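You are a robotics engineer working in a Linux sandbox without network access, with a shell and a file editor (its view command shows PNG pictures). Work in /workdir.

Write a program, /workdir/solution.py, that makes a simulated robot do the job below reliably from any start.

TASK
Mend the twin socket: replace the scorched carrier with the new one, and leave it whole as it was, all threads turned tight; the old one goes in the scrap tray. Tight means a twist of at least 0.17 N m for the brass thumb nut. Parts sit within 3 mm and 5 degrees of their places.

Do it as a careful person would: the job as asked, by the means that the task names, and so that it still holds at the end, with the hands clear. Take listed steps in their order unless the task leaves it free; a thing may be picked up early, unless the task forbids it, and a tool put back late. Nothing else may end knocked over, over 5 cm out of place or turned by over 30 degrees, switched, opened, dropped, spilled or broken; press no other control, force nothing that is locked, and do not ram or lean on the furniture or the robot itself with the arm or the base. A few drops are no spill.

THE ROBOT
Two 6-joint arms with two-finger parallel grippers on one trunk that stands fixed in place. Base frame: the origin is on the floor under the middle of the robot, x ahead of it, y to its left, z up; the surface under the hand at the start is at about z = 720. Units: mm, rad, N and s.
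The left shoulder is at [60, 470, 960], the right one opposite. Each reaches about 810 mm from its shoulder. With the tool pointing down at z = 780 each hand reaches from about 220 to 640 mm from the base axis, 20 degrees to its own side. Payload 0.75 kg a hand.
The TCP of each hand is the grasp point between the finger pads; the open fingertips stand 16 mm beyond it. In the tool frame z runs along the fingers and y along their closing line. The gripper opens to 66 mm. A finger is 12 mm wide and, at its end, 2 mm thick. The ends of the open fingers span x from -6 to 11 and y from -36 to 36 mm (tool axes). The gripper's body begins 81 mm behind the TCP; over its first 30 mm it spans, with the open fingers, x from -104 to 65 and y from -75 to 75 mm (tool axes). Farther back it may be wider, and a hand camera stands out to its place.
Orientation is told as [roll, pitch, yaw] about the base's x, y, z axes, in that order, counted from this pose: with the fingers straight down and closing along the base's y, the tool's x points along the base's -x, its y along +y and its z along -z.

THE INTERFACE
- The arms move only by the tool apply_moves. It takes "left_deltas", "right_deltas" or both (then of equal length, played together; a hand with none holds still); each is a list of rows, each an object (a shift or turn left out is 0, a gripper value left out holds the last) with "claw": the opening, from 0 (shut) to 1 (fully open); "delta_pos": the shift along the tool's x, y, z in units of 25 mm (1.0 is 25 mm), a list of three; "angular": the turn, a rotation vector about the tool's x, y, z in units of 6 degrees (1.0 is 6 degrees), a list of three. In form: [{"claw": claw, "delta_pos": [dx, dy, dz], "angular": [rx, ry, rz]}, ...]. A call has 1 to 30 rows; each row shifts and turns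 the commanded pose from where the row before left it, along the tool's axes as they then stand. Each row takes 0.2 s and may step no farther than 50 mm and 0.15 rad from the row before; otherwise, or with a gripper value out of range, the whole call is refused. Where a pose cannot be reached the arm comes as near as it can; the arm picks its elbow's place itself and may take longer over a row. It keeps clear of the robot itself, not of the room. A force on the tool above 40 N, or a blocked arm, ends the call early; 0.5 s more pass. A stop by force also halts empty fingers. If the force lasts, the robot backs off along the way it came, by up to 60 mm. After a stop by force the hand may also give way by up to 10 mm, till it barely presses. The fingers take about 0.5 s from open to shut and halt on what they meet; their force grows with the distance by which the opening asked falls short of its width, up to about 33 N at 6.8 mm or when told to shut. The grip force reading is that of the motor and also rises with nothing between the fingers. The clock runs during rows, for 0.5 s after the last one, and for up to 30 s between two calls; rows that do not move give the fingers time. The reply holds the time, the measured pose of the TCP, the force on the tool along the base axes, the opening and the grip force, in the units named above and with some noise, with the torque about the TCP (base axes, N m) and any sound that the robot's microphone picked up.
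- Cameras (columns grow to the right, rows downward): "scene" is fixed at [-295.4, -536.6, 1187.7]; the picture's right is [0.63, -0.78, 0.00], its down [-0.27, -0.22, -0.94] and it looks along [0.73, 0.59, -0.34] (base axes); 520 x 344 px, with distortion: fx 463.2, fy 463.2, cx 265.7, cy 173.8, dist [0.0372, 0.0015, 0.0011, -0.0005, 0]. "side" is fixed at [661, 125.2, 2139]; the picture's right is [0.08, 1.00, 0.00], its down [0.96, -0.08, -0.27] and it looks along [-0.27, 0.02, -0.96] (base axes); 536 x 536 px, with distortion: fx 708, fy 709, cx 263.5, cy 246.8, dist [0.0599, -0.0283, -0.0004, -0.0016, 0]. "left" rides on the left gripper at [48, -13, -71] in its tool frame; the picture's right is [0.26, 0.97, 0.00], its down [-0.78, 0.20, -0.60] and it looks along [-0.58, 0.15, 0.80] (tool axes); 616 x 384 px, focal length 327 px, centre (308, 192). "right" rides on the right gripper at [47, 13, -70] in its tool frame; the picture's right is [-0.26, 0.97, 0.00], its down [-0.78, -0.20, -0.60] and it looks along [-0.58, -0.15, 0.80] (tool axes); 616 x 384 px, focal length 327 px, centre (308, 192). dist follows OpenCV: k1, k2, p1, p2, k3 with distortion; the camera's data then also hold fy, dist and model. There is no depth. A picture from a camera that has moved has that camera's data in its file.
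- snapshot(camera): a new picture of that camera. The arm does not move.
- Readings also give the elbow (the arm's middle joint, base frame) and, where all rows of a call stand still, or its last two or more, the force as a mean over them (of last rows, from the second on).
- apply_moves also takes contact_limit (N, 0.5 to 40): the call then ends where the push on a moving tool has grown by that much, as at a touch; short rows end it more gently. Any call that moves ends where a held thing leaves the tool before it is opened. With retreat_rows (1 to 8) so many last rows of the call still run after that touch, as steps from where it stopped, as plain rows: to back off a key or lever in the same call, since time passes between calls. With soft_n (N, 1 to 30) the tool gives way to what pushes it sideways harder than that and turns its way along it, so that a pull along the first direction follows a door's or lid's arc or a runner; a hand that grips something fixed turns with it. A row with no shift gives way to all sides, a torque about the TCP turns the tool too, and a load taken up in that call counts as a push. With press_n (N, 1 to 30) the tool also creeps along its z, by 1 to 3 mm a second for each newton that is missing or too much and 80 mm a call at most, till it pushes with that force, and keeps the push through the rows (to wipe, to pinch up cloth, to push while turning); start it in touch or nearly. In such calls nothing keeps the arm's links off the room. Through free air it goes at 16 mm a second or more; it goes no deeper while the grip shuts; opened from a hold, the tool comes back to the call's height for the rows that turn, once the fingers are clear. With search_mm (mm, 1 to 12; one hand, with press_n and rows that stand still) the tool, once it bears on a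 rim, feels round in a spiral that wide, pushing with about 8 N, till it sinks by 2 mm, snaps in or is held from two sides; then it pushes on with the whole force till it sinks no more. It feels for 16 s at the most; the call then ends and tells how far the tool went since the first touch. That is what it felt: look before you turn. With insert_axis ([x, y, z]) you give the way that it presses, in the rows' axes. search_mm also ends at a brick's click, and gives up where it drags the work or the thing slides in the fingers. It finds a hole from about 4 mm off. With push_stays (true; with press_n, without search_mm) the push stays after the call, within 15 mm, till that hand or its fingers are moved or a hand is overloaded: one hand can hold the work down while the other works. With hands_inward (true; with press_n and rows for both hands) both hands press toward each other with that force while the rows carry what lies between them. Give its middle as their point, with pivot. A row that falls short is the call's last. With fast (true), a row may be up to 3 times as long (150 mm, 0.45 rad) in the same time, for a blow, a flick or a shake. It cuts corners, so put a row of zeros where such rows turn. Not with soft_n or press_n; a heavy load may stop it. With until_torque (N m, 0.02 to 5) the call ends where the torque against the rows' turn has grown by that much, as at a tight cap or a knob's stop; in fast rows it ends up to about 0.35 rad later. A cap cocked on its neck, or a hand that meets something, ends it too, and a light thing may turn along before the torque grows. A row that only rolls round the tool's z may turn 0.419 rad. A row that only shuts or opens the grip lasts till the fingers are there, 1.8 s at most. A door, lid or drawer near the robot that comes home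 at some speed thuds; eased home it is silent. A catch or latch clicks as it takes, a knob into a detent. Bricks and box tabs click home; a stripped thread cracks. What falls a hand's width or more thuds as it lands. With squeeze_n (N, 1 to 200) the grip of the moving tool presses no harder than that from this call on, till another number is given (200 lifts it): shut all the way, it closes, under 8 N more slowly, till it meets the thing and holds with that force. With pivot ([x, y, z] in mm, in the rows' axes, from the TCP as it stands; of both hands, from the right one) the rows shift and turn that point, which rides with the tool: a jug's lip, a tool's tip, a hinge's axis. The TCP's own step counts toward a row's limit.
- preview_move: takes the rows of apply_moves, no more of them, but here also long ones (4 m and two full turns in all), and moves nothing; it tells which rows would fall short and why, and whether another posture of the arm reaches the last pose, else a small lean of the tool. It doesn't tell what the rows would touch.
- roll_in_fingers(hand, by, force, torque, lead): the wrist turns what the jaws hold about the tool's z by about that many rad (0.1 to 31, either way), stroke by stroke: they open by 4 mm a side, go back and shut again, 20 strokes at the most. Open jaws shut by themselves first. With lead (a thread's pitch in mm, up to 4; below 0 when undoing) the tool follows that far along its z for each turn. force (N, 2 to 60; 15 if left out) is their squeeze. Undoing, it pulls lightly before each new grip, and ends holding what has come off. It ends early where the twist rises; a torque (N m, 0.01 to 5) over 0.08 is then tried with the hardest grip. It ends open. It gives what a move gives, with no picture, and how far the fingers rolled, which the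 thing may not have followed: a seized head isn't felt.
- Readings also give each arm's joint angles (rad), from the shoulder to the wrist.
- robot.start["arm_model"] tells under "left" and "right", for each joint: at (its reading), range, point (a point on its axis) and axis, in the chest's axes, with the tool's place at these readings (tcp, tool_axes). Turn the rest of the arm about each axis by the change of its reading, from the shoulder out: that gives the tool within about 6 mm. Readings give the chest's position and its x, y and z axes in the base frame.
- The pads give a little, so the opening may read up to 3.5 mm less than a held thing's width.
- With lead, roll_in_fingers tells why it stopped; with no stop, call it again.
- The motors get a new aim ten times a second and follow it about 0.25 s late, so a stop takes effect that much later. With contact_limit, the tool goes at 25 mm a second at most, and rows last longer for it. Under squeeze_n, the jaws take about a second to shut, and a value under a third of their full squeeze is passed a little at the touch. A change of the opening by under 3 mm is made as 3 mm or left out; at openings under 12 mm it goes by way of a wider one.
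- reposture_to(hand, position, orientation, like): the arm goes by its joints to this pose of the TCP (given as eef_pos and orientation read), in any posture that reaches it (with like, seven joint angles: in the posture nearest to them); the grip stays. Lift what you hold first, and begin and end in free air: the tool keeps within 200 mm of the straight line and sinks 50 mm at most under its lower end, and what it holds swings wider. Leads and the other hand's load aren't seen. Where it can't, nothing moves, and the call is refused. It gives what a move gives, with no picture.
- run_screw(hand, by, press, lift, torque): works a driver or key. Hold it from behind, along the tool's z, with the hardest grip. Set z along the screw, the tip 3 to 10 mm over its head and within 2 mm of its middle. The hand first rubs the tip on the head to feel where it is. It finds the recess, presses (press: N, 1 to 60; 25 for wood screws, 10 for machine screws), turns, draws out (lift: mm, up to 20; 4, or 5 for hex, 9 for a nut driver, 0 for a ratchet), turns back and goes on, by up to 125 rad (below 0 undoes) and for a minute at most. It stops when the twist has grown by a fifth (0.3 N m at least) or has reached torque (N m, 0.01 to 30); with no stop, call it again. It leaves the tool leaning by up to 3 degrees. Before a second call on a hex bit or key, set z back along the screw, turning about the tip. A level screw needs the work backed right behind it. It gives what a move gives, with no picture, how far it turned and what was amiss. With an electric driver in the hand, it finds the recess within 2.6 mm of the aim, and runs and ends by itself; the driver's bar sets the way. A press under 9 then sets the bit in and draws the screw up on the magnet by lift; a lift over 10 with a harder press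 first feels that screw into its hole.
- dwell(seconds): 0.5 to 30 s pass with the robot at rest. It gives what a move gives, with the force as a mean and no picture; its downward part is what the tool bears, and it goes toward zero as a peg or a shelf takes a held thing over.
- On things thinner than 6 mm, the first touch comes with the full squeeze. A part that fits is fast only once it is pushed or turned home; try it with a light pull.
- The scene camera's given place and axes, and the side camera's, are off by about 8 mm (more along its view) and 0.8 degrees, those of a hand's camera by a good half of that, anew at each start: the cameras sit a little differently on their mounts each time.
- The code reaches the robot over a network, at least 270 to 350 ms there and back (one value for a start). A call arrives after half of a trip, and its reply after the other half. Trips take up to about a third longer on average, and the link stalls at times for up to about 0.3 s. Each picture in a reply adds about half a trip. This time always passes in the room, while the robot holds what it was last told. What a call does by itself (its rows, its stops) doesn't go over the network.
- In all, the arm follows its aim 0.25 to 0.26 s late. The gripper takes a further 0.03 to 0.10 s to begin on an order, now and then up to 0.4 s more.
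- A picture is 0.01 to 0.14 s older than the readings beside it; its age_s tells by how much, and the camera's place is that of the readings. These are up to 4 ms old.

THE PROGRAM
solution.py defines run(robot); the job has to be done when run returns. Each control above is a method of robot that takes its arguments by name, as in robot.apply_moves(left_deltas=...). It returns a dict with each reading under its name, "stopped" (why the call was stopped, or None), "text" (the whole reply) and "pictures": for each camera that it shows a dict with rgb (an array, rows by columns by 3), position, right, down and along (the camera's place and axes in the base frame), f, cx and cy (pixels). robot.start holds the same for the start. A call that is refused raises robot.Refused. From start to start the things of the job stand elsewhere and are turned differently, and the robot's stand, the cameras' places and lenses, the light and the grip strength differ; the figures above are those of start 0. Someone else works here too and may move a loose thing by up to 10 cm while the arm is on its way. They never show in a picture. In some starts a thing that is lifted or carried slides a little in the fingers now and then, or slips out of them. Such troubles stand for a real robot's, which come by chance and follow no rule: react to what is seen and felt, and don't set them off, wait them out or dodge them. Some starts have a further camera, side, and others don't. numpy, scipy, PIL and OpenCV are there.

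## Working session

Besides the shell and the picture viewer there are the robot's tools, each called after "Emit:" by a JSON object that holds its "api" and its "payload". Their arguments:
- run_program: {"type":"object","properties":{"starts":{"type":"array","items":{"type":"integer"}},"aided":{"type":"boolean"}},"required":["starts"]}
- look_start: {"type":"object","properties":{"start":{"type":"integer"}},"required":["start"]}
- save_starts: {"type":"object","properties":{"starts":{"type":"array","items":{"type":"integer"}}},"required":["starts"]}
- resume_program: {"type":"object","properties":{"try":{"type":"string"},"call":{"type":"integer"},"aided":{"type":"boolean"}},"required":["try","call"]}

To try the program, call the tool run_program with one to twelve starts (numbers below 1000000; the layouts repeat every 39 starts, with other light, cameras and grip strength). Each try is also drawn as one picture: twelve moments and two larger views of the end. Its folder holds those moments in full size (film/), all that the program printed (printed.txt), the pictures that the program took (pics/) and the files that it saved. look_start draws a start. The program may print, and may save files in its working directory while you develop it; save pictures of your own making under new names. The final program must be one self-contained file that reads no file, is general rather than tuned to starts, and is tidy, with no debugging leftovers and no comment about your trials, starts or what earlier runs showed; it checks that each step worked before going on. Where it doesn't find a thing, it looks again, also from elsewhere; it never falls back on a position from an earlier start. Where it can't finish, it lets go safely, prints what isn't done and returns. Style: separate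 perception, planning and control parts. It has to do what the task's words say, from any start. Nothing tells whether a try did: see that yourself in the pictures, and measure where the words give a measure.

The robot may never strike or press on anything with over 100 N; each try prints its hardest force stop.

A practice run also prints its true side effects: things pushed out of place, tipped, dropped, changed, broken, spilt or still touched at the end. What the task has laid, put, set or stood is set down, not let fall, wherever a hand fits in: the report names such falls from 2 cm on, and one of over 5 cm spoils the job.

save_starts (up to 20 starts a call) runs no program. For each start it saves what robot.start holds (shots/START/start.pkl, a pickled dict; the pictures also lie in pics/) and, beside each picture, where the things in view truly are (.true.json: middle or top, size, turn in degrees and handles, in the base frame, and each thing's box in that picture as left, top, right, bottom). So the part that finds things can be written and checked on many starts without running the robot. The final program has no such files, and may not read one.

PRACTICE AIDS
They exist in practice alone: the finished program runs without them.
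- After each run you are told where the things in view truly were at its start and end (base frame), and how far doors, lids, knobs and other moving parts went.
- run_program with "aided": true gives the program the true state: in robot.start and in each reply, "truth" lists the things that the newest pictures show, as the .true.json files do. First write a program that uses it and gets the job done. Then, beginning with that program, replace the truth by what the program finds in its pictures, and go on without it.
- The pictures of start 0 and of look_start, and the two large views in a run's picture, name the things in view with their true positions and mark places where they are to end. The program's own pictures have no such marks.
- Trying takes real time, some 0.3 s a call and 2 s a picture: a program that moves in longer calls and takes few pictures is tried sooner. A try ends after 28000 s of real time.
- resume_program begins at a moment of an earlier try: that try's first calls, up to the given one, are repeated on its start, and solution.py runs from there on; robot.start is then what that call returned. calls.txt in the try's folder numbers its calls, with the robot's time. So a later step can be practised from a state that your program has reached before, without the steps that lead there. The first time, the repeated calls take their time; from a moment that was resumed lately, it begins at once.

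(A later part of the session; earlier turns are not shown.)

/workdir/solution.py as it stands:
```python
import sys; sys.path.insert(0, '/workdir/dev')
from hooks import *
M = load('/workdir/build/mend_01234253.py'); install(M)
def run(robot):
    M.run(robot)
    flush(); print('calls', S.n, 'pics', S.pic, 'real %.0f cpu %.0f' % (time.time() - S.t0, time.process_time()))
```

Emit:
{"api": "run_program", "payload": {"starts": [43,55,62,51,68,58,73,57,67,69,77,44], "aided": true}}

```text
start 43: the program ran to its end; ended at 1493 s after 830 calls; force stops 0; side effects: none; picture: runs/033_start43/film.png
truly, at the start (base frame, mm): socket block middle [463.0, -90.0, 757.0], turned -87.0 degrees; new carrier middle [302.0, 349.0, 734.0], turned -102.0 degrees; socket cover middle [463.0, -90.0, 760.0], turned -87.0 degrees; brass thumb nut middle [460.0, -30.0, 786.0], turned -87.0 degrees; brass thumb nut middle [467.0, -150.0, 786.0], turned -87.0 degrees; scrap tray top [265.0, -197.0, 724.0], turned -56.0 degrees; clothes peg middle [310.0, 30.0, 725.0], turned -85.0 degrees; scrap tray middle [265.0, -197.0, 734.0], turned -56.0 degrees; cream plug of the power strip middle [585.0, -35.0, 743.0], turned -139.0 degrees; spares board middle [329.0, 334.0, 723.0], turned -84.0 degrees
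truly, at the end (base frame, mm): socket block middle [464.0, -88.0, 757.0], turned -87.0 degrees; new carrier middle [464.0, -89.0, 748.0], turned -87.0 degrees; socket cover middle [465.0, -88.0, 760.0], turned -87.0 degrees; contact bar middle [455.0, -90.0, 758.0], turned -88.0 degrees; contact bar middle [474.0, -89.0, 758.0], turned -88.0 degrees; brass thumb nut middle [461.0, -28.0, 786.0], turned -165.0 degrees; brass thumb nut middle [467.0, -148.0, 786.0], turned -135.0 degrees; scorched carrier middle [270.0, -197.0, 732.0], turned 93.0 degrees; scrap tray top [265.0, -197.0, 724.0], turned -56.0 degrees; spares board middle [329.0, 334.0, 723.0], turned -84.0 degrees; scrap tray middle [265.0, -197.0, 734.0], turned -56.0 degrees; tape drawer middle [303.0, 331.0, 606.0], slid to 0.0 (shut 0.0, open 260.0); leaflet middle [667.0, 417.0, 853.0], turned -104.0 degrees
truly, parts that move: tape drawer slides from 0 (shut) to 260 (open) mm: 0 at the start, 0 to 0 on the way, 0 at the end; tool drawer slides from 0 (shut) to 260 (open) mm: 0 at the start, 0 to 0 on the way, 0 at the end
Trying again: something is in the way of the cover.
calls 830 pics 100 real 1785 cpu 43

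start 55: the program ran to its end; ended at 1404 s after 784 calls; force stops 0; side effects: none; picture: runs/033_start55/film.png
truly, at the start (base frame, mm): socket block middle [474.0, 111.0, 757.0], turned -76.0 degrees; new carrier middle [384.0, 333.0, 734.0], turned -173.0 degrees; socket cover middle [474.0, 111.0, 760.0], turned -76.0 degrees; contact bar middle [483.0, 113.0, 758.0], turned -76.0 degrees; brass thumb nut middle [459.0, 169.0, 786.0], turned -76.0 degrees; brass thumb nut middle [488.0, 53.0, 786.0], turned -76.0 degrees; scrap tray top [389.0, -244.0, 724.0], turned -110.0 degrees; spares board middle [410.0, 338.0, 723.0], turned -120.0 degrees; leaflet middle [673.0, 347.0, 853.0], turned -89.0 degrees; clothes peg middle [360.0, -20.0, 725.0], turned -85.0 degrees; scrap tray middle [389.0, -244.0, 734.0], turned -110.0 degrees; tape drawer middle [353.0, 281.0, 606.0], slid to 0.0 (shut 0.0, open 260.0); cream plug of the power strip middle [635.0, -85.0, 743.0], turned -139.0 degrees; tool drawer middle [353.0, -256.0, 606.0], slid to 0.0 (shut 0.0, open 260.0)
truly, at the end (base frame, mm): socket block middle [472.0, 105.0, 757.0], turned -77.0 degrees; new carrier middle [472.0, 105.0, 748.0], turned 103.0 degrees; socket cover middle [472.0, 105.0, 760.0], turned -77.0 degrees; contact bar middle [463.0, 102.0, 758.0], turned -77.0 degrees; contact bar middle [481.0, 106.0, 758.0], turned -77.0 degrees; brass thumb nut middle [459.0, 163.0, 786.0], turned -158.0 degrees; brass thumb nut middle [486.0, 47.0, 786.0], turned -169.0 degrees; scorched carrier middle [391.0, -246.0, 732.0], turned -141.0 degrees; scrap tray top [389.0, -244.0, 724.0], turned -110.0 degrees; spares board middle [410.0, 338.0, 723.0], turned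 -120.0 degrees; scrap tray middle [389.0, -244.0, 734.0], turned -110.0 degrees; tape drawer middle [353.0, 281.0, 606.0], slid to 0.0 (shut 0.0, open 260.0); tool drawer middle [353.0, -256.0, 606.0], slid to 0.0 (shut 0.0, open 260.0); leaflet middle [673.0, 347.0, 853.0], turned -89.0 degrees
truly, parts that move: tape drawer slides from 0 (shut) to 260 (open) mm: 0 at the start, 0 to 0 on the way, 0 at the end; tool drawer slides from 0 (shut) to 260 (open) mm: 0 at the start, 0 to 0 on the way, 0 at the end
calls 784 pics 93 real 1652 cpu 40

start 62: the program ran to its end; ended at 1529 s after 849 calls; force stops 0; side effects: none; picture: runs/033_start62/film.png
truly, at the start (base frame, mm): socket block middle [446.0, 40.0, 757.0], turned -84.0 degrees; new carrier middle [270.0, 256.0, 728.0], turned 25.0 degrees; socket cover middle [446.0, 40.0, 760.0], turned -84.0 degrees; contact bar middle [437.0, 39.0, 758.0], turned -84.0 degrees; contact bar middle [456.0, 41.0, 758.0], turned -84.0 degrees; brass thumb nut middle [440.0, 100.0, 786.0], turned -84.0 degrees; brass thumb nut middle [452.0, -19.0, 786.0], turned -84.0 degrees; scrap tray top [358.0, -189.0, 724.0], turned -56.0 degrees; scrap tray middle [358.0, -189.0, 734.0], turned -56.0 degrees; spares board middle [353.0, 308.0, 723.0], turned -85.0 degrees; clothes peg middle [360.0, -20.0, 725.0], turned -85.0 degrees; leaflet middle [671.0, 315.0, 853.0], turned -91.0 degrees; cream plug of the power strip middle [635.0, -85.0, 743.0], turned -139.0 degrees; tool drawer middle [353.0, -256.0, 606.0], slid to 0.0 (shut 0.0, open 260.0); tape drawer middle [353.0, 281.0, 606.0], slid to 0.0 (shut 0.0, open 260.0)
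truly, at the end (base frame, mm): socket block middle [445.0, 32.0, 757.0], turned -87.0 degrees; new carrier middle [444.0, 31.0, 748.0], turned 93.0 degrees; socket cover middle [444.0, 32.0, 760.0], turned -87.0 degrees; contact bar middle [435.0, 30.0, 758.0], turned -87.0 degrees; contact bar middle [454.0, 31.0, 758.0], turned -87.0 degrees; brass thumb nut middle [441.0, 92.0, 786.0], turned 145.0 degrees; brass thumb nut middle [448.0, -28.0, 786.0], turned -178.0 degrees; scorched carrier middle [365.0, -183.0, 732.0], turned -146.0 degrees; scrap tray top [358.0, -189.0, 724.0], turned -56.0 degrees; spares board middle [353.0, 308.0, 723.0], turned -85.0 degrees; scrap tray middle [358.0, -189.0, 734.0], turned -56.0 degrees; tape drawer middle [353.0, 281.0, 606.0], slid to 0.0 (shut 0.0, open 260.0); tool drawer middle [353.0, -256.0, 606.0], slid to 0.0 (shut 0.0, open 260.0); leaflet middle [671.0, 315.0, 853.0], turned -91.0 degrees
truly, parts that move: tool drawer slides from 0 (shut) to 260 (open) mm: 0 at the start, 0 to 0 on the way, 0 at the end; tape drawer slides from 0 (shut) to 260 (open) mm: 0 at the start, 0 to 0 on the way, 0 at the end
calls 849 pics 93 real 1730 cpu 41

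start 51: the program ran to its end; ended at 1321 s after 743 calls; force stops 0; side effects: none; picture: runs/033_start51/film.png
truly, at the start (base frame, mm): socket block middle [403.0, 238.0, 757.0], turned -93.0 degrees; new carrier middle [379.0, 404.0, 732.0], turned -67.0 degrees; socket cover middle [403.0, 238.0, 760.0], turned -93.0 degrees; contact bar middle [394.0, 239.0, 758.0], turned -93.0 degrees; contact bar middle [413.0, 238.0, 758.0], turned -93.0 degrees; brass thumb nut middle [407.0, 298.0, 786.0], turned -93.0 degrees; brass thumb nut middle [400.0, 178.0, 786.0], turned -93.0 degrees; scrap tray top [416.0, -98.0, 724.0], turned -65.0 degrees; clothes peg middle [410.0, 80.0, 725.0], turned -85.0 degrees; spares board middle [440.0, 433.0, 723.0], turned -76.0 degrees; scrap tray middle [416.0, -98.0, 734.0], turned -65.0 degrees; leaflet middle [694.0, 455.0, 853.0], turned -106.0 degrees; tool drawer middle [403.0, -156.0, 606.0], slid to 0.0 (shut 0.0, open 260.0)
truly, at the end (base frame, mm): socket block middle [402.0, 233.0, 757.0], turned -92.0 degrees; new carrier middle [402.0, 232.0, 748.0], turned -92.0 degrees; socket cover middle [402.0, 233.0, 760.0], turned -92.0 degrees; contact bar middle [393.0, 232.0, 758.0], turned -93.0 degrees; contact bar middle [412.0, 231.0, 758.0], turned -93.0 degrees; brass thumb nut middle [404.0, 293.0, 786.0], turned 177.0 degrees; brass thumb nut middle [400.0, 173.0, 786.0], turned 145.0 degrees; scorched carrier middle [416.0, -101.0, 732.0], turned -35.0 degrees; scrap tray top [416.0, -98.0, 724.0], turned -65.0 degrees; spares board middle [440.0, 433.0, 723.0], turned -76.0 degrees
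truly, parts that move: tool drawer slides from 0 (shut) to 260 (open) mm: 0 at the start, 0 to 0 on the way, 0 at the end; tape drawer slides from 0 (shut) to 260 (open) mm: 0 at the start, 0 to 0 on the way, 0 at the end
calls 743 pics 86 real 1523 cpu 37

start 68: the program ran to its end; ended at 1596 s after 892 calls; force stops 0; side effects: none; picture: runs/033_start68/film.png
truly, at the start (base frame, mm): socket block middle [223.0, 104.0, 757.0], turned -91.0 degrees; new carrier middle [317.0, 350.0, 734.0], turned -142.0 degrees; socket cover middle [223.0, 104.0, 760.0], turned -91.0 degrees; brass thumb nut middle [223.0, 164.0, 786.0], turned -91.0 degrees; brass thumb nut middle [222.0, 44.0, 786.0], turned -91.0 degrees; scrap tray top [336.0, -207.0, 724.0], turned -97.0 degrees; clothes peg middle [310.0, -20.0, 725.0], turned -85.0 degrees; scrap tray middle [336.0, -207.0, 734.0], turned -97.0 degrees; leaflet middle [611.0, 319.0, 853.0], turned -99.0 degrees; cream plug of the power strip middle [585.0, -85.0, 743.0], turned -139.0 degrees; spares board middle [347.0, 311.0, 723.0], turned -85.0 degrees
truly, at the end (base frame, mm): socket block middle [252.0, 112.0, 757.0], turned -90.0 degrees; new carrier middle [252.0, 113.0, 748.0], turned -90.0 degrees; socket cover middle [252.0, 112.0, 760.0], turned -90.0 degrees; contact bar middle [243.0, 112.0, 758.0], turned -89.0 degrees; contact bar middle [262.0, 113.0, 758.0], turned -90.0 degrees; brass thumb nut middle [252.0, 172.0, 786.0], turned 141.0 degrees; brass thumb nut middle [253.0, 52.0, 786.0], turned 145.0 degrees; scorched carrier middle [337.0, -212.0, 732.0], turned 52.0 degrees; scrap tray top [336.0, -207.0, 724.0], turned -97.0 degrees; spares board middle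 [349.0, 311.0, 723.0], turned -84.0 degrees; scrap tray middle [336.0, -207.0, 734.0], turned -97.0 degrees; leaflet middle [611.0, 319.0, 853.0], turned -99.0 degrees; tape drawer middle [303.0, 281.0, 606.0], slid to 0.0 (shut 0.0, open 260.0)
truly, parts that move: tape drawer slides from 0 (shut) to 260 (open) mm: 0 at the start, 0 to 0 on the way, 0 at the end; tool drawer slides from 0 (shut) to 260 (open) mm: 0 at the start, 0 to 0 on the way, 0 at the end
Trying again: the scorched carrier has shifted in the fingers.
Trying again: the new carrier is not right in its seat.
calls 892 pics 104 real 1906 cpu 47

start 58: the program ran to its end; ended at 1530 s after 874 calls; force stops 0; side effects: none; picture: runs/033_start58/film.png
truly, at the start (base frame, mm): socket block middle [579.0, 228.0, 757.0], turned -72.0 degrees; new carrier middle [373.0, 358.0, 734.0], turned -3.0 degrees; socket cover middle [579.0, 228.0, 760.0], turned -72.0 degrees; brass thumb nut middle [560.0, 285.0, 786.0], turned -72.0 degrees; brass thumb nut middle [598.0, 171.0, 786.0], turned -72.0 degrees; scrap tray top [371.0, -29.0, 724.0], turned -89.0 degrees; scrap tray middle [371.0, -29.0, 734.0], turned -89.0 degrees; clothes peg middle [460.0, 80.0, 725.0], turned -85.0 degrees; spares board middle [403.0, 398.0, 723.0], turned -55.0 degrees; tool drawer middle [453.0, -156.0, 606.0], slid to 0.0 (shut 0.0, open 260.0)
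truly, at the end (base frame, mm): socket block middle [577.0, 224.0, 757.0], turned -70.0 degrees; new carrier middle [577.0, 224.0, 748.0], turned -70.0 degrees; socket cover middle [577.0, 225.0, 760.0], turned -70.0 degrees; contact bar middle [568.0, 221.0, 758.0], turned -70.0 degrees; contact bar middle [586.0, 227.0, 758.0], turned -70.0 degrees; brass thumb nut middle [556.0, 280.0, 786.0], turned 169.0 degrees; brass thumb nut middle [598.0, 168.0, 786.0], turned 29.0 degrees; scorched carrier middle [376.0, -36.0, 732.0], turned -59.0 degrees; scrap tray top [371.0, -29.0, 724.0], turned -89.0 degrees; spares board middle [403.0, 398.0, 723.0], turned -55.0 degrees; tape drawer middle [453.0, 381.0, 606.0], slid to 0.0 (shut 0.0, open 260.0)
truly, parts that move: tool drawer slides from 0 (shut) to 260 (open) mm: 0 at the start, 0 to 0 on the way, 0 at the end; tape drawer slides from 0 (shut) to 260 (open) mm: 0 at the start, 0 to 0 on the way, 0 at the end
Trying again: the thumb nut does not show in its seat.
calls 874 pics 95 real 1737 cpu 42

start 73: the program ran to its end; ended at 1344 s after 764 calls; force stops 0; side effects: none; picture: runs/033_start73/film.png
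truly, at the start (base frame, mm): socket block middle [439.0, 158.0, 757.0], turned -98.0 degrees; new carrier middle [296.0, 253.0, 733.0], turned -19.0 degrees; socket cover middle [439.0, 158.0, 760.0], turned -98.0 degrees; contact bar middle [430.0, 160.0, 758.0], turned -98.0 degrees; brass thumb nut middle [448.0, 218.0, 786.0], turned -98.0 degrees; brass thumb nut middle [431.0, 99.0, 786.0], turned -98.0 degrees; scrap tray top [367.0, -189.0, 724.0], turned -60.0 degrees; clothes peg middle [310.0, -20.0, 725.0], turned -85.0 degrees; scrap tray middle [367.0, -189.0, 734.0], turned -60.0 degrees; spares board middle [267.0, 323.0, 723.0], turned -74.0 degrees; cream plug of the power strip middle [585.0, -85.0, 743.0], turned -139.0 degrees; tape drawer middle [303.0, 281.0, 606.0], slid to 0.0 (shut 0.0, open 260.0); tool drawer middle [303.0, -256.0, 606.0], slid to 0.0 (shut 0.0, open 260.0); leaflet middle [725.0, 369.0, 853.0], turned -91.0 degrees
truly, at the end (base frame, mm): socket block middle [441.0, 154.0, 757.0], turned -98.0 degrees; new carrier middle [440.0, 154.0, 748.0], turned -98.0 degrees; socket cover middle [441.0, 154.0, 760.0], turned -98.0 degrees; contact bar middle [431.0, 155.0, 758.0], turned -99.0 degrees; contact bar middle [449.0, 153.0, 758.0], turned -98.0 degrees; brass thumb nut middle [449.0, 213.0, 786.0], turned 47.0 degrees; brass thumb nut middle [432.0, 94.0, 786.0], turned 135.0 degrees; scorched carrier middle [372.0, -187.0, 732.0], turned 29.0 degrees; scrap tray top [367.0, -189.0, 724.0], turned -60.0 degrees; spares board middle [267.0, 323.0, 723.0], turned -74.0 degrees; scrap tray middle [367.0, -189.0, 734.0], turned -60.0 degrees; tool drawer middle [303.0, -256.0, 606.0], slid to 0.0 (shut 0.0,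 open 260.0)
truly, parts that move: tape drawer slides from 0 (shut) to 260 (open) mm: 0 at the start, 0 to 0 on the way, 0 at the end; tool drawer slides from 0 (shut) to 260 (open) mm: 0 at the start, 0 to 0 on the way, 0 at the end
calls 764 pics 88 real 1620 cpu 38

start 57: the program ran to its end; ended at 1429 s after 774 calls; force stops 0; side effects: none; picture: runs/033_start57/film.png
truly, at the start (base frame, mm): socket block middle [489.0, 298.0, 757.0], turned -87.0 degrees; new carrier middle [424.0, 530.0, 732.0], turned -106.0 degrees; socket cover middle [489.0, 298.0, 760.0], turned -87.0 degrees; contact bar middle [479.0, 298.0, 758.0], turned -87.0 degrees; brass thumb nut middle [486.0, 358.0, 786.0], turned -87.0 degrees; brass thumb nut middle [492.0, 238.0, 786.0], turned -87.0 degrees; scrap tray top [517.0, -92.0, 724.0], turned -108.0 degrees; spares board middle [491.0, 517.0, 723.0], turned -81.0 degrees; clothes peg middle [460.0, 130.0, 725.0], turned -85.0 degrees; scrap tray middle [517.0, -92.0, 734.0], turned -108.0 degrees; leaflet middle [705.0, 516.0, 853.0], turned -80.0 degrees; tape drawer middle [453.0, 431.0, 606.0], slid to 0.0 (shut 0.0, open 260.0); tool drawer middle [453.0, -106.0, 606.0], slid to 0.0 (shut 0.0, open 260.0)
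truly, at the end (base frame, mm): socket block middle [495.0, 292.0, 757.0], turned -88.0 degrees; new carrier middle [494.0, 292.0, 748.0], turned 92.0 degrees; socket cover middle [495.0, 293.0, 760.0], turned -88.0 degrees; contact bar middle [485.0, 292.0, 758.0], turned -87.0 degrees; contact bar middle [503.0, 292.0, 758.0], turned -88.0 degrees; brass thumb nut middle [492.0, 352.0, 786.0], turned -169.0 degrees; brass thumb nut middle [497.0, 232.0, 786.0], turned 150.0 degrees; scorched carrier middle [525.0, -93.0, 732.0], turned -169.0 degrees; scrap tray top [517.0, -92.0, 724.0], turned -108.0 degrees; spares board middle [491.0, 517.0, 723.0], turned -81.0 degrees; tape drawer middle [453.0, 431.0, 606.0], slid to 0.0 (shut 0.0, open 260.0); clothes peg middle [460.0, 130.0, 725.0], turned -85.0 degrees
truly, parts that move: tape drawer slides from 0 (shut) to 260 (open) mm: 0 at the start, 0 to 0 on the way, 0 at the end; tool drawer slides from 0 (shut) to 260 (open) mm: 0 at the start, 0 to 0 on the way, 0 at the end
calls 774 pics 89 real 1620 cpu 37

start 67: the program ran to its end; ended at 1469 s after 796 calls; force stops 0; side effects: none; picture: runs/033_start67/film.png
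truly, at the start (base frame, mm): socket block middle [382.0, 238.0, 757.0], turned -94.0 degrees; new carrier middle [342.0, 425.0, 732.0], turned 37.0 degrees; socket cover middle [382.0, 238.0, 760.0], turned -94.0 degrees; brass thumb nut middle [386.0, 298.0, 786.0], turned -94.0 degrees; brass thumb nut middle [378.0, 178.0, 786.0], turned -94.0 degrees; scrap tray top [390.0, -70.0, 724.0], turned -100.0 degrees; clothes peg middle [360.0, 80.0, 725.0], turned -85.0 degrees; scrap tray middle [390.0, -70.0, 734.0], turned -100.0 degrees; leaflet middle [609.0, 408.0, 853.0], turned -101.0 degrees; spares board middle [296.0, 481.0, 723.0], turned -116.0 degrees; cream plug of the power strip middle [635.0, 15.0, 743.0], turned -139.0 degrees; tape drawer middle [353.0, 381.0, 606.0], slid to 0.0 (shut 0.0, open 260.0)
truly, at the end (base frame, mm): socket block middle [391.0, 226.0, 757.0], turned -96.0 degrees; new carrier middle [391.0, 226.0, 748.0], turned -96.0 degrees; socket cover middle [391.0, 226.0, 760.0], turned -96.0 degrees; contact bar middle [381.0, 227.0, 758.0], turned -96.0 degrees; contact bar middle [400.0, 225.0, 758.0], turned -96.0 degrees; brass thumb nut middle [397.0, 286.0, 786.0], turned 77.0 degrees; brass thumb nut middle [385.0, 167.0, 786.0], turned -178.0 degrees; scorched carrier middle [390.0, -73.0, 732.0], turned -39.0 degrees; scrap tray top [390.0, -70.0, 724.0], turned -100.0 degrees; spares board middle [296.0, 481.0, 723.0], turned -116.0 degrees; leaflet middle [609.0, 408.0, 853.0], turned -101.0 degrees; tape drawer middle [353.0, 381.0, 606.0], slid to 0.0 (shut 0.0, open 260.0)
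truly, parts that move: tape drawer slides from 0 (shut) to 260 (open) mm: 0 at the start, 0 to 0 on the way, 0 at the end; tool drawer slides from 0 (shut) to 260 (open) mm: 0 at the start, 0 to 0 on the way, 0 at the end
calls 796 pics 92 real 1682 cpu 40

start 69: the program ran to its end; ended at 1469 s after 804 calls; force stops 0; side effects: none; picture: runs/033_start69/film.png
truly, at the start (base frame, mm): socket block middle [532.0, 247.0, 757.0], turned -110.0 degrees; new carrier middle [429.0, 461.0, 734.0], turned -41.0 degrees; socket cover middle [532.0, 247.0, 760.0], turned -110.0 degrees; brass thumb nut middle [553.0, 303.0, 786.0], turned -110.0 degrees; brass thumb nut middle [512.0, 191.0, 786.0], turned -110.0 degrees; scrap tray top [427.0, -129.0, 724.0], turned -62.0 degrees; scrap tray middle [427.0, -129.0, 734.0], turned -62.0 degrees; clothes peg middle [410.0, 80.0, 725.0], turned -85.0 degrees; spares board middle [411.0, 483.0, 723.0], turned -113.0 degrees; tool drawer middle [403.0, -156.0, 606.0], slid to 0.0 (shut 0.0, open 260.0); tape drawer middle [403.0, 381.0, 606.0], slid to 0.0 (shut 0.0, open 260.0); cream plug of the power strip middle [685.0, 15.0, 743.0], turned -139.0 degrees
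truly, at the end (base frame, mm): socket block middle [535.0, 241.0, 757.0], turned -110.0 degrees; new carrier middle [536.0, 241.0, 748.0], turned 69.0 degrees; socket cover middle [535.0, 242.0, 760.0], turned -111.0 degrees; contact bar middle [527.0, 244.0, 758.0], turned -111.0 degrees; contact bar middle [545.0, 237.0, 758.0], turned -111.0 degrees; brass thumb nut middle [556.0, 298.0, 786.0], turned -142.0 degrees; brass thumb nut middle [515.0, 185.0, 786.0], turned 69.0 degrees; scorched carrier middle [429.0, -121.0, 732.0], turned -31.0 degrees; scrap tray top [427.0, -129.0, 724.0], turned -62.0 degrees; spares board middle [411.0, 483.0, 723.0], turned -113.0 degrees; tape drawer middle [403.0, 381.0, 606.0], slid to 0.0 (shut 0.0, open 260.0); scrap tray middle [427.0, -129.0, 734.0], turned -62.0 degrees
truly, parts that move: tool drawer slides from 0 (shut) to 260 (open) mm: 0 at the start, 0 to 0 on the way, 0 at the end; tape drawer slides from 0 (shut) to 260 (open) mm: 0 at the start, 0 to 0 on the way, 0 at the end
calls 804 pics 90 real 1733 cpu 38

start 77: the program ran to its end; ended at 1304 s after 723 calls; force stops 0; side effects: none; picture: runs/033_start77/film.png
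truly, at the start (base frame, mm): socket block middle [387.0, 240.0, 757.0], turned -96.0 degrees; new carrier middle [285.0, 412.0, 734.0], turned -1.0 degrees; socket cover middle [387.0, 240.0, 760.0], turned -96.0 degrees; contact bar middle [378.0, 241.0, 758.0], turned -96.0 degrees; contact bar middle [397.0, 239.0, 758.0], turned -96.0 degrees; brass thumb nut middle [393.0, 299.0, 786.0], turned -96.0 degrees; brass thumb nut middle [381.0, 180.0, 786.0], turned -96.0 degrees; scrap tray top [334.0, -144.0, 724.0], turned -123.0 degrees; clothes peg middle [310.0, 80.0, 725.0], turned -85.0 degrees; scrap tray middle [334.0, -144.0, 734.0], turned -123.0 degrees; spares board middle [251.0, 454.0, 723.0], turned -97.0 degrees; cream plug of the power strip middle [585.0, 15.0, 743.0], turned -139.0 degrees; tool drawer middle [303.0, -156.0, 606.0], slid to 0.0 (shut 0.0, open 260.0); leaflet middle [641.0, 472.0, 853.0], turned -97.0 degrees
truly, at the end (base frame, mm): socket block middle [389.0, 229.0, 757.0], turned -97.0 degrees; new carrier middle [389.0, 229.0, 748.0], turned -97.0 degrees; socket cover middle [389.0, 229.0, 760.0], turned -97.0 degrees; contact bar middle [380.0, 230.0, 758.0], turned -98.0 degrees; contact bar middle [399.0, 228.0, 758.0], turned -97.0 degrees; brass thumb nut middle [396.0, 289.0, 786.0], turned -131.0 degrees; brass thumb nut middle [382.0, 169.0, 786.0], turned -88.0 degrees; scorched carrier middle [334.0, -142.0, 732.0], turned 57.0 degrees; scrap tray top [334.0, -144.0, 724.0], turned -123.0 degrees; spares board middle [250.0, 454.0, 723.0], turned -97.0 degrees; scrap tray middle [334.0, -144.0, 734.0], turned -123.0 degrees; leaflet middle [641.0, 472.0, 853.0], turned -97.0 degrees; clothes peg middle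 [310.0, 80.0, 725.0], turned -85.0 degrees
truly, parts that move: tool drawer slides from 0 (shut) to 260 (open) mm: 0 at the start, 0 to 0 on the way, 0 at the end; tape drawer slides from 0 (shut) to 260 (open) mm: 0 at the start, 0 to 0 on the way, 0 at the end
calls 723 pics 87 real 1584 cpu 36

start 44: the program ran to its end; ended at 1535 s after 881 calls; force stops 0; side effects: none; picture: runs/033_start44/film.png
truly, at the start (base frame, mm): socket block middle [451.0, -31.0, 757.0], turned -84.0 degrees; new carrier middle [277.0, 343.0, 734.0], turned -162.0 degrees; socket cover middle [451.0, -31.0, 760.0], turned -84.0 degrees; contact bar middle [442.0, -32.0, 758.0], turned -84.0 degrees; contact bar middle [461.0, -30.0, 758.0], turned -84.0 degrees; brass thumb nut middle [446.0, 29.0, 786.0], turned -84.0 degrees; brass thumb nut middle [457.0, -91.0, 786.0], turned -84.0 degrees; scrap tray top [385.0, -321.0, 724.0], turned -95.0 degrees; clothes peg middle [360.0, -70.0, 725.0], turned -85.0 degrees; scrap tray middle [385.0, -321.0, 734.0], turned -95.0 degrees; spares board middle [305.0, 318.0, 723.0], turned -100.0 degrees; leaflet middle [592.0, 312.0, 853.0], turned -98.0 degrees; tape drawer middle [353.0, 231.0, 606.0], slid to 0.0 (shut 0.0, open 260.0)
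truly, at the end (base frame, mm): socket block middle [451.0, -36.0, 757.0], turned -87.0 degrees; new carrier middle [451.0, -37.0, 748.0], turned -87.0 degrees; socket cover middle [451.0, -36.0, 760.0], turned -87.0 degrees; contact bar middle [441.0, -38.0, 758.0], turned -87.0 degrees; contact bar middle [460.0, -37.0, 758.0], turned -87.0 degrees; brass thumb nut middle [448.0, 24.0, 786.0], turned 103.0 degrees; brass thumb nut middle [454.0, -96.0, 786.0], turned -136.0 degrees; scorched carrier middle [394.0, -324.0, 732.0], turned 15.0 degrees; scrap tray top [387.0, -321.0, 724.0], turned -96.0 degrees; spares board middle [305.0, 318.0, 723.0], turned -100.0 degrees; scrap tray middle [387.0, -321.0, 734.0], turned -96.0 degrees; leaflet middle [592.0, 312.0, 853.0], turned -98.0 degrees; tool drawer middle [353.0, -306.0, 606.0], slid to 0.0 (shut 0.0, open 260.0); tape drawer middle [353.0, 231.0, 606.0], slid to 0.0 (shut 0.0, open 260.0); clothes peg middle [360.0, -70.0, 725.0], turned -85.0 degrees
truly, parts that move: tape drawer slides from 0 (shut) to 260 (open) mm: 0 at the start, 0 to 0 on the way, 0 at the end; tool drawer slides from 0 (shut) to 260 (open) mm: 0 at the start, 0 to 0 on the way, 0 at the end
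Trying again: the fingers did not get round the scorched carrier.
Trying again: the fingers did not shut on the scorched carrier.
calls 881 pics 96 real 1762 cpu 42
```

```bash
cd /workdir; ls; wc -l src/* build/mend.py; cat tools/build.sh; cat tools/mk.sh; python3 tools/tw.py 033 | head -40
```

```text
build
dev
pics
runs
shots
solution.py
src
start0
summ.txt
tools
   108 src/p0_geometry.py
   284 src/p1_tracker.py
   435 src/p2_scene.py
   301 src/p3_planning.py
   236 src/p4_control.py
   562 src/p5_job.py
  1930 build/mend.py
  3856 total
#!/bin/bash
cd /workdir
python3 - <<'P'
import glob
open('build/mend.py','w').write('\n\n'.join(open(f).read().rstrip('\n')+'\n' for f in sorted(glob.glob('src/p*.py'))))
P
python3 -c "import sys;sys.path.insert(0,'build');import mend"
#!/bin/bash
# mk.sh [body]  : builds, freezes a version, writes the dev wrapper as solution.py
cd /workdir; tools/build.sh || exit 1
v=build/mend_$(date +%d%H%M%S).py; cp build/mend.py $v
body=${1:-"M.run(robot)"}
cat > solution.py <<P
import sys; sys.path.insert(0, '/workdir/dev')
from hooks import *
M = load('/workdir/$v'); install(M)
def run(robot):
    $body
    flush(); print('calls', S.n, 'pics', S.pic, 'real %.0f cpu %.0f' % (time.time() - S.t0, time.process_time()))
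P
43 11 5 7 7 4 10 7 8 4 11 4 9 5 | n 24 nut 45 0
43 11 1 9 8 17 31 28 41 39 | n 8 nut 15 1
43 12 7 7 4 12 3 7 5 10 9 6 5 12 | n 24 nut 44 0
43 12 28 36 35 | n 3 nut 4 1
44 11 2 6 6 12 0 2 2 2 1 -2 0 -3 | n 24 nut 46 0
44 11 -6 5 4 9 23 27 39 33 | n 8 nut 18 1
44 12 7 6 7 6 1 5 6 5 7 7 4 19 | n 24 nut 46 0
44 12 31 37 36 | n 3 nut 2 1
51 11 4 2 0 -2 -6 6 -2 -1 6 0 5 9 | n 24 nut 45 0
51 11 26 31 38 44 | n 4 nut 6 1
51 12 3 6 10 9 -2 8 4 9 7 8 12 11 | n 24 nut 46 0
51 12 -1 7 24 32 36 42 | n 6 nut 18 1
55 11 2 2 2 6 0 5 4 3 0 2 1 -2 | n 24 nut 46 0
55 11 7 -1 3 7 27 38 32 | n 7 nut 24 1
55 12 1 3 2 -1 1 1 1 3 -2 -1 3 19 | n 24 nut 45 0
55 12 28 32 48 | n 3 nut 4 1
57 11 4 3 2 1 6 5 9 1 2 4 0 3 | n 24 nut 45 0
57 11 19 33 28 44 | n 4 nut 10 1
57 12 9 8 -5 9 9 -5 6 10 7 9 6 25 | n 25 nut 44 0
57 12 30 20 18 4 40 43 | n 6 nut 4 1
58 11 7 1 11 2 10 1 4 5 10 3 3 5 | n 24 nut 46 0
58 11 9 6 6 22 39 39 | n 6 nut 27 1
58 12 14 9 8 12 16 13 11 11 9 13 17 26 | n 25 nut 40 0
58 12 34 36 | n 2 nut 2 1
62 11 3 4 3 4 3 3 8 11 3 2 5 6 | n 24 nut 46 0
62 11 9 26 36 35 | n 4 nut 14 1
62 12 4 4 5 4 7 9 -3 4 -2 1 19 32 | n 24 nut 40 0
62 12 35 46 | n 2 nut 2 1
67 11 9 -2 -2 2 -4 5 -7 2 0 -5 -6 5 | n 24 nut 45 0
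67 11 24 27 28 34 52 | n 5 nut 11 1
67 12 6 1 5 8 8 -3 -8 6 8 -12 7 -6 | n 24 nut 45 0
67 12 3 -2 5 3 6 9 12 24 32 36 39 | n 11 nut 15 1
68 11 3 6 5 7 4 2 16 6 8 10 5 11 | n 24 nut 45 0
68 11 28 18 23 5 39 43 | n 6 nut 6 1
68 12 12 14 14 12 13 6 1 3 -1 1 25 43 | n 26 nut 38 0
68 12 53 51 | n 2 nut 0 1
69 11 6 7 7 3 4 5 2 3 10 3 5 7 | n 24 nut 45 0
69 11 10 9 11 25 26 35 39 | n 7 nut 18 1
69 12 9 0 1 0 1 3 6 5 2 -1 7 31 | n 24 nut 45 0
69 12 36 35 | n 2 nut 0 1
```

```bash
cd /workdir; cat src/p0*.py src/p1*.py
```

```text
"""Mends the twin socket: swaps the scorched carrier for the new one and closes the socket again.

The program has five parts: geometry, perception, planning, control and the job itself.
Lengths are in mm, angles in rad, and poses are 4 x 4 matrices.
"""
import itertools
from contextlib import contextmanager, suppress
from functools import partial

import cv2
import numpy as np
from scipy.ndimage import map_coordinates
from scipy.spatial.transform import Rotation

# ======================================================================================
# Geometry
# ======================================================================================

TABLE = 720.
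FINGERTIP = 17.
X, Y, UP = np.eye(3)
FINGERS_DOWN = np.diag([-1., 1., -1.])


def turn(vector):
    return cv2.Rodrigues(np.array(vector, float))[0]


def turn_vector(matrix):
    return Rotation.from_matrix(matrix).as_rotvec()


def nearest_turn(matrix):
    u, _, v = np.linalg.svd(matrix)
    return u @ v


def pose(position=(0, 0, 0), rotation=np.eye(3)):
    T = np.eye(4)
    T[:3, :3], T[:3, 3] = rotation, position
    return T


def level(position, yaw=0.):
    return pose(position, turn(UP * yaw))


def yaw_of(T):
    return np.arctan2(T[1, 0], T[0, 0])


def on_table(T):
    return level(np.r_[T[:2, 3], TABLE], yaw_of(T))


def inverse(T):
    return pose(-T[:3, :3].T @ T[:3, 3], T[:3, :3].T)


def apply(T, points):
    return np.asarray(points) @ T[:3, :3].T + T[:3, 3]


def shifted(T, shift):
    return pose(T[:3, 3] + shift, T[:3, :3])


def gap(A, B):
    """The shift and the turn from A to B, in the base's axes."""
    return np.r_[B[:3, 3] - A[:3, 3], turn_vector(B[:3, :3] @ A[:3, :3].T)]


def stepped(T, step):
    """T moved by a shift and a turn in the base's axes."""
    return pose(T[:3, 3] + step[:3], turn(step[3:]) @ T[:3, :3])


def offset(A, B):
    """The shift and the turn from A to B, in A's axes."""
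    return gap(np.eye(4), inverse(A) @ B)


def nudged(T, step):
    """T moved by a shift and a turn in its own axes."""
    return T @ pose(step[:3], turn(step[3:]))


def norm(vector):
    return np.linalg.norm(vector, axis=-1)


def unit(vector):
    return vector / (norm(vector)[..., None] + 1e-12)


def spread(shift, height, tilt, yaw):
    """The covariance of a pose, from its standard deviations in mm and degrees."""
    return np.diag(np.r_[np.broadcast_to(shift, 2), height, np.radians(np.r_[np.broadcast_to(tilt, 2), yaw])] ** 2)


class Trouble(Exception):
    """A step did not work, but may when tried again."""


class DeadEnd(Exception):
    """The job cannot go on."""


# ======================================================================================
# Perception: fitting the outline of a model to a hand camera's picture
# ======================================================================================

# Colour channels; a shape names the one in which it is brighter than its surroundings.
# Metal may glare or look black, so on it any change of colour or brightness is an edge.
RED, WHITE, YELLOW, DARK, METAL, LIGHT = range(6)
CHANNELS = np.array([[1, -1, 0], [0, 0, .6], [.25, .5, -.75], [-.2, -.2, -.2], [.17, .33, -.5], [.2, .2, .2]], np.float32)

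# Corners of convex pieces that cover one finger, with y counted from its pad.
FINGER_PIECES = [
    [(7.6, 0, 17.2), (7.6, 2.2, 17.2), (-2.3, 0, 16.4), (18.5, 24.3, -36), (-20.7, 5, -36), (-20, 24, -36), (15, 5, -36)],
    [(24, 0, -47), (24, 22, -47), (15, 32, -45), (-20, 32, -45), (-20, 3, -45), (20, 0, -55), (20, 30, -55)]]


class View:
    """A picture of a hand camera."""

    def __init__(self, picture):
        self.rgb = np.asarray(picture['rgb'], np.float32)
        self.rows, self.columns = self.rgb.shape[:2]
        self.focal = picture['f']
        self.centre = np.array([picture['cx'], picture['cy']])
        axes = np.array([picture['right'], picture['down'], picture['along']], float).T
        self.stated = pose(picture['position'], nearest_turn(axes))
        self.planes = cv2.GaussianBlur(self.rgb, (0, 0), .7) @ CHANNELS.T
        self.blind = np.zeros((self.rows, self.columns), bool)
        self.eye = self.tool_read = None
        self.gradients = {}

    @property
    def camera(self):
        """The camera's pose in the base frame, as far as it is known now."""
        return self.eye.true(self.tool_read) @ inverse(self.eye.mount)

    def project(self, points):
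        return points[..., :2] / np.maximum(points[..., 2:], 5.) * self.focal + self.centre

    def pixel(self, uv):
        return (np.clip(uv[..., 1] + .5, 0, self.rows - 1).astype(int),
                np.clip(uv[..., 0] + .5, 0, self.columns - 1).astype(int))

    def sees(self, uv, margin=3):
        inside = (uv > margin).all(-1) & (uv < np.array([self.columns, self.rows]) - 1 - margin).all(-1)
        return inside & ~self.blind[self.pixel(uv)]

    def mask(self, corners):
        """Leaves out what lies behind a convex body, given by its corners in the camera's frame."""
        hull = cv2.convexHull(np.round(self.project(corners)).astype(np.int32))
        covered = cv2.fillConvexPoly(np.zeros(self.blind.shape, np.uint8), hull, 1)
        self.blind |= cv2.dilate(covered, np.ones((7, 7), np.uint8)) > 0

    def gradient(self, blur):
        if blur not in self.gradients:
            planes = [cv2.GaussianBlur(plane, (0, 0), blur) for plane in cv2.split(self.planes)]
            slopes = [[cv2.Sobel(plane, -1, 1, 0), cv2.Sobel(plane, -1, 0, 1)] for plane in planes]
            self.gradients[blur] = (np.array(slopes).transpose(0, 2, 3, 1) * (blur / 8)).astype(np.float16)
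        return self.gradients[blur]


class Shape:
    """A piece of a model.

    edges(eye) gives rows of point, tangent and outward direction as seen from the eye;
    hides(points, eye) tells which points it covers. A shape that is 'sunk' into the one
    listed before it is not covered by that one.
    """
    channel, weight, step, solid, sunk = None, 1., 3., False, False

    def __init__(self, at=(0, 0, 0), **fields):
        self.at = at if np.shape(at) == (4, 4) else pose(at)
        self.__dict__.update(fields)

    def segment(self, a, b, out):
        a, b = np.asarray(a, float), np.asarray(b, float)
        count = max(2, int(norm(b - a) / self.step))
        points = a + (b - a) * ((np.arange(count) + .5) / count)[:, None]
        return np.c_[points, np.tile(np.r_[unit(b - a), out], (count, 1))]

    def circle(self, height=0.):
        count = max(10, int(2 * np.pi * abs(self.radius) / self.step))
        angles = (np.arange(count) + .5) * 2 * np.pi / count
        out = np.c_[np.cos(angles), np.sin(angles), 0 * angles]
        return np.c_[out * self.radius + UP * height, np.cross(UP, out), out]


class Line(Shape):
    def edges(self, eye):
        return self.segment(self.a, self.b, self.out)


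class Ring(Shape):
    """A round spot; with a radius below 0, a round gap in its channel."""

    def edges(self, eye):
        return self.circle()[:None if unit(eye)[2] > .2 else 0]


class Box(Shape):
    """Stands on its origin. Its edges are rounded, the upright ones by 'corner' more."""
    solid, rounding, corner = True, 0., 0.

    def edges(self, eye):
        middle = UP * self.size[2] / 2
        half, eye = np.array(self.size) / 2 - self.rounding, eye - middle
        rows = [np.zeros((0, 9))]
        for a, sb, sc in itertools.product(range(3), (-1, 1), (-1, 1)):
            along, b, c = np.eye(3)[a], np.eye(3)[a - 2] * sb, np.eye(3)[a - 1] * sc
            extra = self.corner * (a == 2)
            point = (b + c) * (half - extra)
            facing = sum((eye - point) @ side > 0 for side in (b, c))
            if facing == 1 or (facing == 2 and self.channel == METAL and a != 2):
                out = unit(np.cross(along, eye - point) if facing == 1 else b + c)
                out *= np.sign(out @ (b + c))
                point = middle + point + out * (self.rounding + extra)
                reach = along * (half[a] - .7 - self.corner + extra)
                rows.append(self.segment(point - reach, point + reach, out))
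        return np.vstack(rows)

    def hides(self, points, eye):
        half = np.array(self.size) / 2 - (.35 * self.rounding + .25)
        rays, points = eye - points + 1e-9, points - UP * self.size[2] / 2
        a, b = (-half - points) / rays, (half - points) / rays
        return np.maximum(np.minimum(a, b).max(1), 0) < np.minimum(np.maximum(a, b).min(1), 1)


class Cylinder(Shape):
    """Stands on its origin. The far rim of a 'faint' one does not show."""
    solid, faint = True, False

    def edges(self, eye):
        foot, top = self.circle(), self.circle(self.height)
        near = foot[:, 6:] @ eye > self.radius
        rows = [top[near | (eye[2] > self.height)], foot[near | (eye[2] < 0 and not self.faint)]]
        if norm(eye[:2]) > 1.2 * self.radius:
            for side in (-1, 1):
                out = turn(UP * side * np.arccos(self.radius / norm(eye[:2]))) @ unit(eye * [1, 1, 0])
                rows.append(self.segment(out * self.radius, out * self.radius + UP * self.height, out))
        return np.vstack(rows)

    def hides(self, points, eye):
        rays = eye - points + 1e-9
        a, b = (.2 - points[:, 2]) / rays[:, 2], (self.height - .2 - points[:, 2]) / rays[:, 2]
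        first, last = np.maximum(np.minimum(a, b), 0), np.minimum(np.maximum(a, b), 1)
        closest = np.clip(-(points * rays)[:, :2].sum(1) / norm(rays[:, :2]) ** 2, first, last)
        return (first < last) & (norm((points + rays * closest[:, None])[:, :2]) < self.radius - .2)


def moved(shapes, T):
    return [type(shape)(**{**shape.__dict__, 'at': T @ shape.at}) for shape in shapes]


def contrast(channel, fall):
    """How much of an edge each point has; fall(channel) tells how a channel falls off outward there."""
    own, metal = fall(channel), channel == METAL
    return np.where(metal, np.hypot(own, .4 * fall(np.full_like(channel, LIGHT))), own) if metal.any() else own


class Outline:
    """The edge points of a model that the camera sees. T and the blockers are in the camera's frame."""

    def __init__(self, view, model, T, blockers=(), margin=3):
        eye, rows = inverse(T)[:3, 3], [np.zeros((0, 13))]
        body = -1
        for index, shape in enumerate(model):
            body = body if shape.sunk else index
            if shape.channel is not None:
                edges, R = shape.edges(apply(inverse(shape.at), eye)), shape.at[:3, :3]
                rows.append(np.c_[apply(shape.at, edges[:, :3]), edges[:, 3:6] @ R.T, edges[:, 6:] @ R.T,
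                                  np.tile([shape.channel, shape.weight, index, body], (len(edges), 1))])
        rows = np.vstack(rows)
        keep = (apply(T, rows[:, :3])[:, 2] > 15) & view.sees(view.project(apply(T, rows[:, :3])), margin)
        for index, shape in enumerate(list(model) + moved(blockers, inverse(T))):
            if shape.solid:
                local = inverse(shape.at)
                keep &= ~shape.hides(apply(local, rows[:, :3]), apply(local, eye)) | (rows[:, 11:] == index).any(1)
        rows = rows[keep]
        self.points, self.channel, self.weight = rows[:, :3], rows[:, 9].astype(int), rows[:, 10]
        self.shape = rows[:, 11].astype(int)
        self.uv = view.project(apply(T, self.points))
        self.along = unit(view.project(apply(T, self.points + .1 * rows[:, 3:6])) - self.uv)
        normal = self.along[:, ::-1] * [-1, 1]
        outward = view.project(apply(T, self.points + .1 * rows[:, 6:9])) - self.uv
        self.normal = normal * np.sign((outward * normal).sum(1, keepdims=True) + 1e-12)

    def peaks(self, view, reach):
        """The offsets along each normal at which the picture has a fitting edge, and how clear each is."""
        steps = np.arange(-reach - 1.5, reach + 2.)
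        uv = (self.uv + np.array([-1.2, 0, 1.2])[:, None, None] * self.along)[:, :, None] + self.normal[:, None] * steps[:, None]

        def fall(channel):
            index = [uv[..., 1], uv[..., 0], np.broadcast_to(channel[:, None], uv.shape[:3])]
            return -np.diff(map_coordinates(view.planes, index, order=1, mode='nearest').mean(0)).T

        drop = contrast(self.channel, fall).T
        a, b, c = drop[:, :-2], drop[:, 1:-1], drop[:, 2:]
        at = steps[1:-2] + .5 + np.clip(.5 * (a - c) / np.minimum(a - 2 * b + c, -1e-6), -.5, .5)
        seen = view.sees(self.uv[:, None] + self.normal[:, None] * at[..., None], 1)
        strength = np.where((b > a) & (b >= c) & (b > 0) & seen, b, 0)
        best = np.argsort(-strength, axis=1)[:, :3]
        at, strength = np.take_along_axis(at, best, 1), np.take_along_axis(strength, best, 1)
        return at, strength ** 2 / (strength ** 2 + 2.5 ** 2) * np.sqrt(strength / (strength[:, :1] + 1e-6))


class Fit:
    """A model's pose T in the camera, fitted to the picture's edges from a first guess.

    share is the part of the outline that lies on edges. info and pull are the curvature and
    the slope, at T, of the log likelihood that the picture gives.
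    """

    def __init__(self, view, model, T, prior, doubt, blockers=(), swell=.6):
        self.T, self.share, self.count, self.score = T, 0., 0, -np.inf
        known = np.zeros((8, 8))
        known[:6, :6], known[6:, 6:] = np.linalg.inv(doubt), np.eye(2) / swell ** 2
        bloom = np.zeros(2)
        for scale in (5, 3, 1.8, 1.2, .9):
            outline = Outline(view, model, T, blockers)
            if len(outline.points) < 8:
                return
            at, clear = outline.peaks(view, int(2.5 * scale + 2))
            blooms = np.c_[np.array([0, 1, 0, -1, 0, 1])[outline.channel], np.isin(outline.channel, (YELLOW, METAL))]
            weight = outline.weight / (4 * scale ** 2)
            for _ in range(3):
                points = apply(T, outline.points)
                miss = at - (((view.project(points) - outline.uv) * outline.normal).sum(1) + blooms @ bloom)[:, None]
                match = clear * np.exp(-.5 * (miss / scale) ** 2)
                match /= match.sum(1, keepdims=True) + .15
                across = outline.normal * view.focal / points[:, 2:]
                slope = np.c_[across, -(across * points[:, :2]).sum(1) / points[:, 2]] @ T[:3, :3]
                J = np.c_[slope, np.cross(outline.points, slope), blooms]
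                H = (J.T * match.sum(1) * weight) @ J + known
                step = np.linalg.solve(H, J.T @ ((match * miss).sum(1) * weight) - known @ np.r_[offset(prior, T), bloom])
                T, bloom = nudged(T, step[:6]), bloom + step[6:]
        self.T, self.outline, self.count = T, outline, len(outline.points)
        self.hit = (clear * np.exp(-.5 * (miss / 1.2) ** 2)).max(1)
        self.share = np.average(self.hit, weights=outline.weight)
        self.pull = known[:6, :6] @ offset(prior, T)
        self.doubt = np.linalg.inv(H)[:6, :6]
        self.info = np.linalg.inv(self.doubt) - known[:6, :6]
        self.score = (self.hit - .25) @ outline.weight - .5 * offset(prior, T) @ self.pull

    @property
    def good(self):
        return self.count >= 15 and self.share >= .5


def guesses(view, model, prior, doubt, blockers):
    """A few distinct poses near the prior whose outlines lie well on the picture's edges."""
    outline = Outline(view, model, prior, blockers, margin=-60)
    if len(outline.points) < 8:
        return []
    random = np.random.default_rng(0)
    some = random.permutation(len(outline.points))[:160]
    points, normal, root = outline.points[some], outline.normal[some], np.linalg.cholesky(doubt)

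    def projected(samples):
        steps = samples @ root.T
        turned = np.einsum('kij,nj->kni', Rotation.from_rotvec(steps[:, 3:]).as_matrix(), points)
        return view.project(apply(prior, turned + steps[:, None, :3]))

    samples = random.normal(size=(2500, 6)) * random.uniform(.3, 1.4, (2500, 1))
    for blur, jitter in ((6, .3), (4, .18), (2.5, .1), (2.5, 0)):
        uv = projected(samples)
        slopes, pixels = view.gradient(blur), view.pixel(uv)
        edge = np.maximum(contrast(outline.channel[some], lambda channel: -(slopes[(channel, *pixels)] * normal).sum(-1)), 0)
        rating = ((edge / (edge + 6) - .12) * view.sees(uv, 1)) @ outline.weight[some] - .15 * (samples ** 2).sum(1)
        samples = samples[np.argsort(-rating)[:40]]
        if jitter:
            noise = random.normal(size=(800, 6)) * jitter * random.uniform(.2, 1, (800, 1))
            samples = np.r_[samples, np.repeat(samples, 20, 0) + noise]
    uv, chosen = projected(samples), []
    for index in range(len(samples)):
        if all(np.abs(((uv[index] - uv[other]) * normal).sum(1)).mean() > 2.5 for other in chosen):
            chosen.append(index)
    return [nudged(prior, root @ samples[index]) for index in chosen[:3]]


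def locate(view, model, prior, doubt, blockers=(), **options):
    """The best fit of a model near its prior pose in the camera; doubt is in the model's axes."""
    starts = [prior] + guesses(view, model, prior, doubt, blockers)
    return max((Fit(view, model, T, prior, doubt, blockers, **options) for T in starts), key=lambda fit: fit.score)
```

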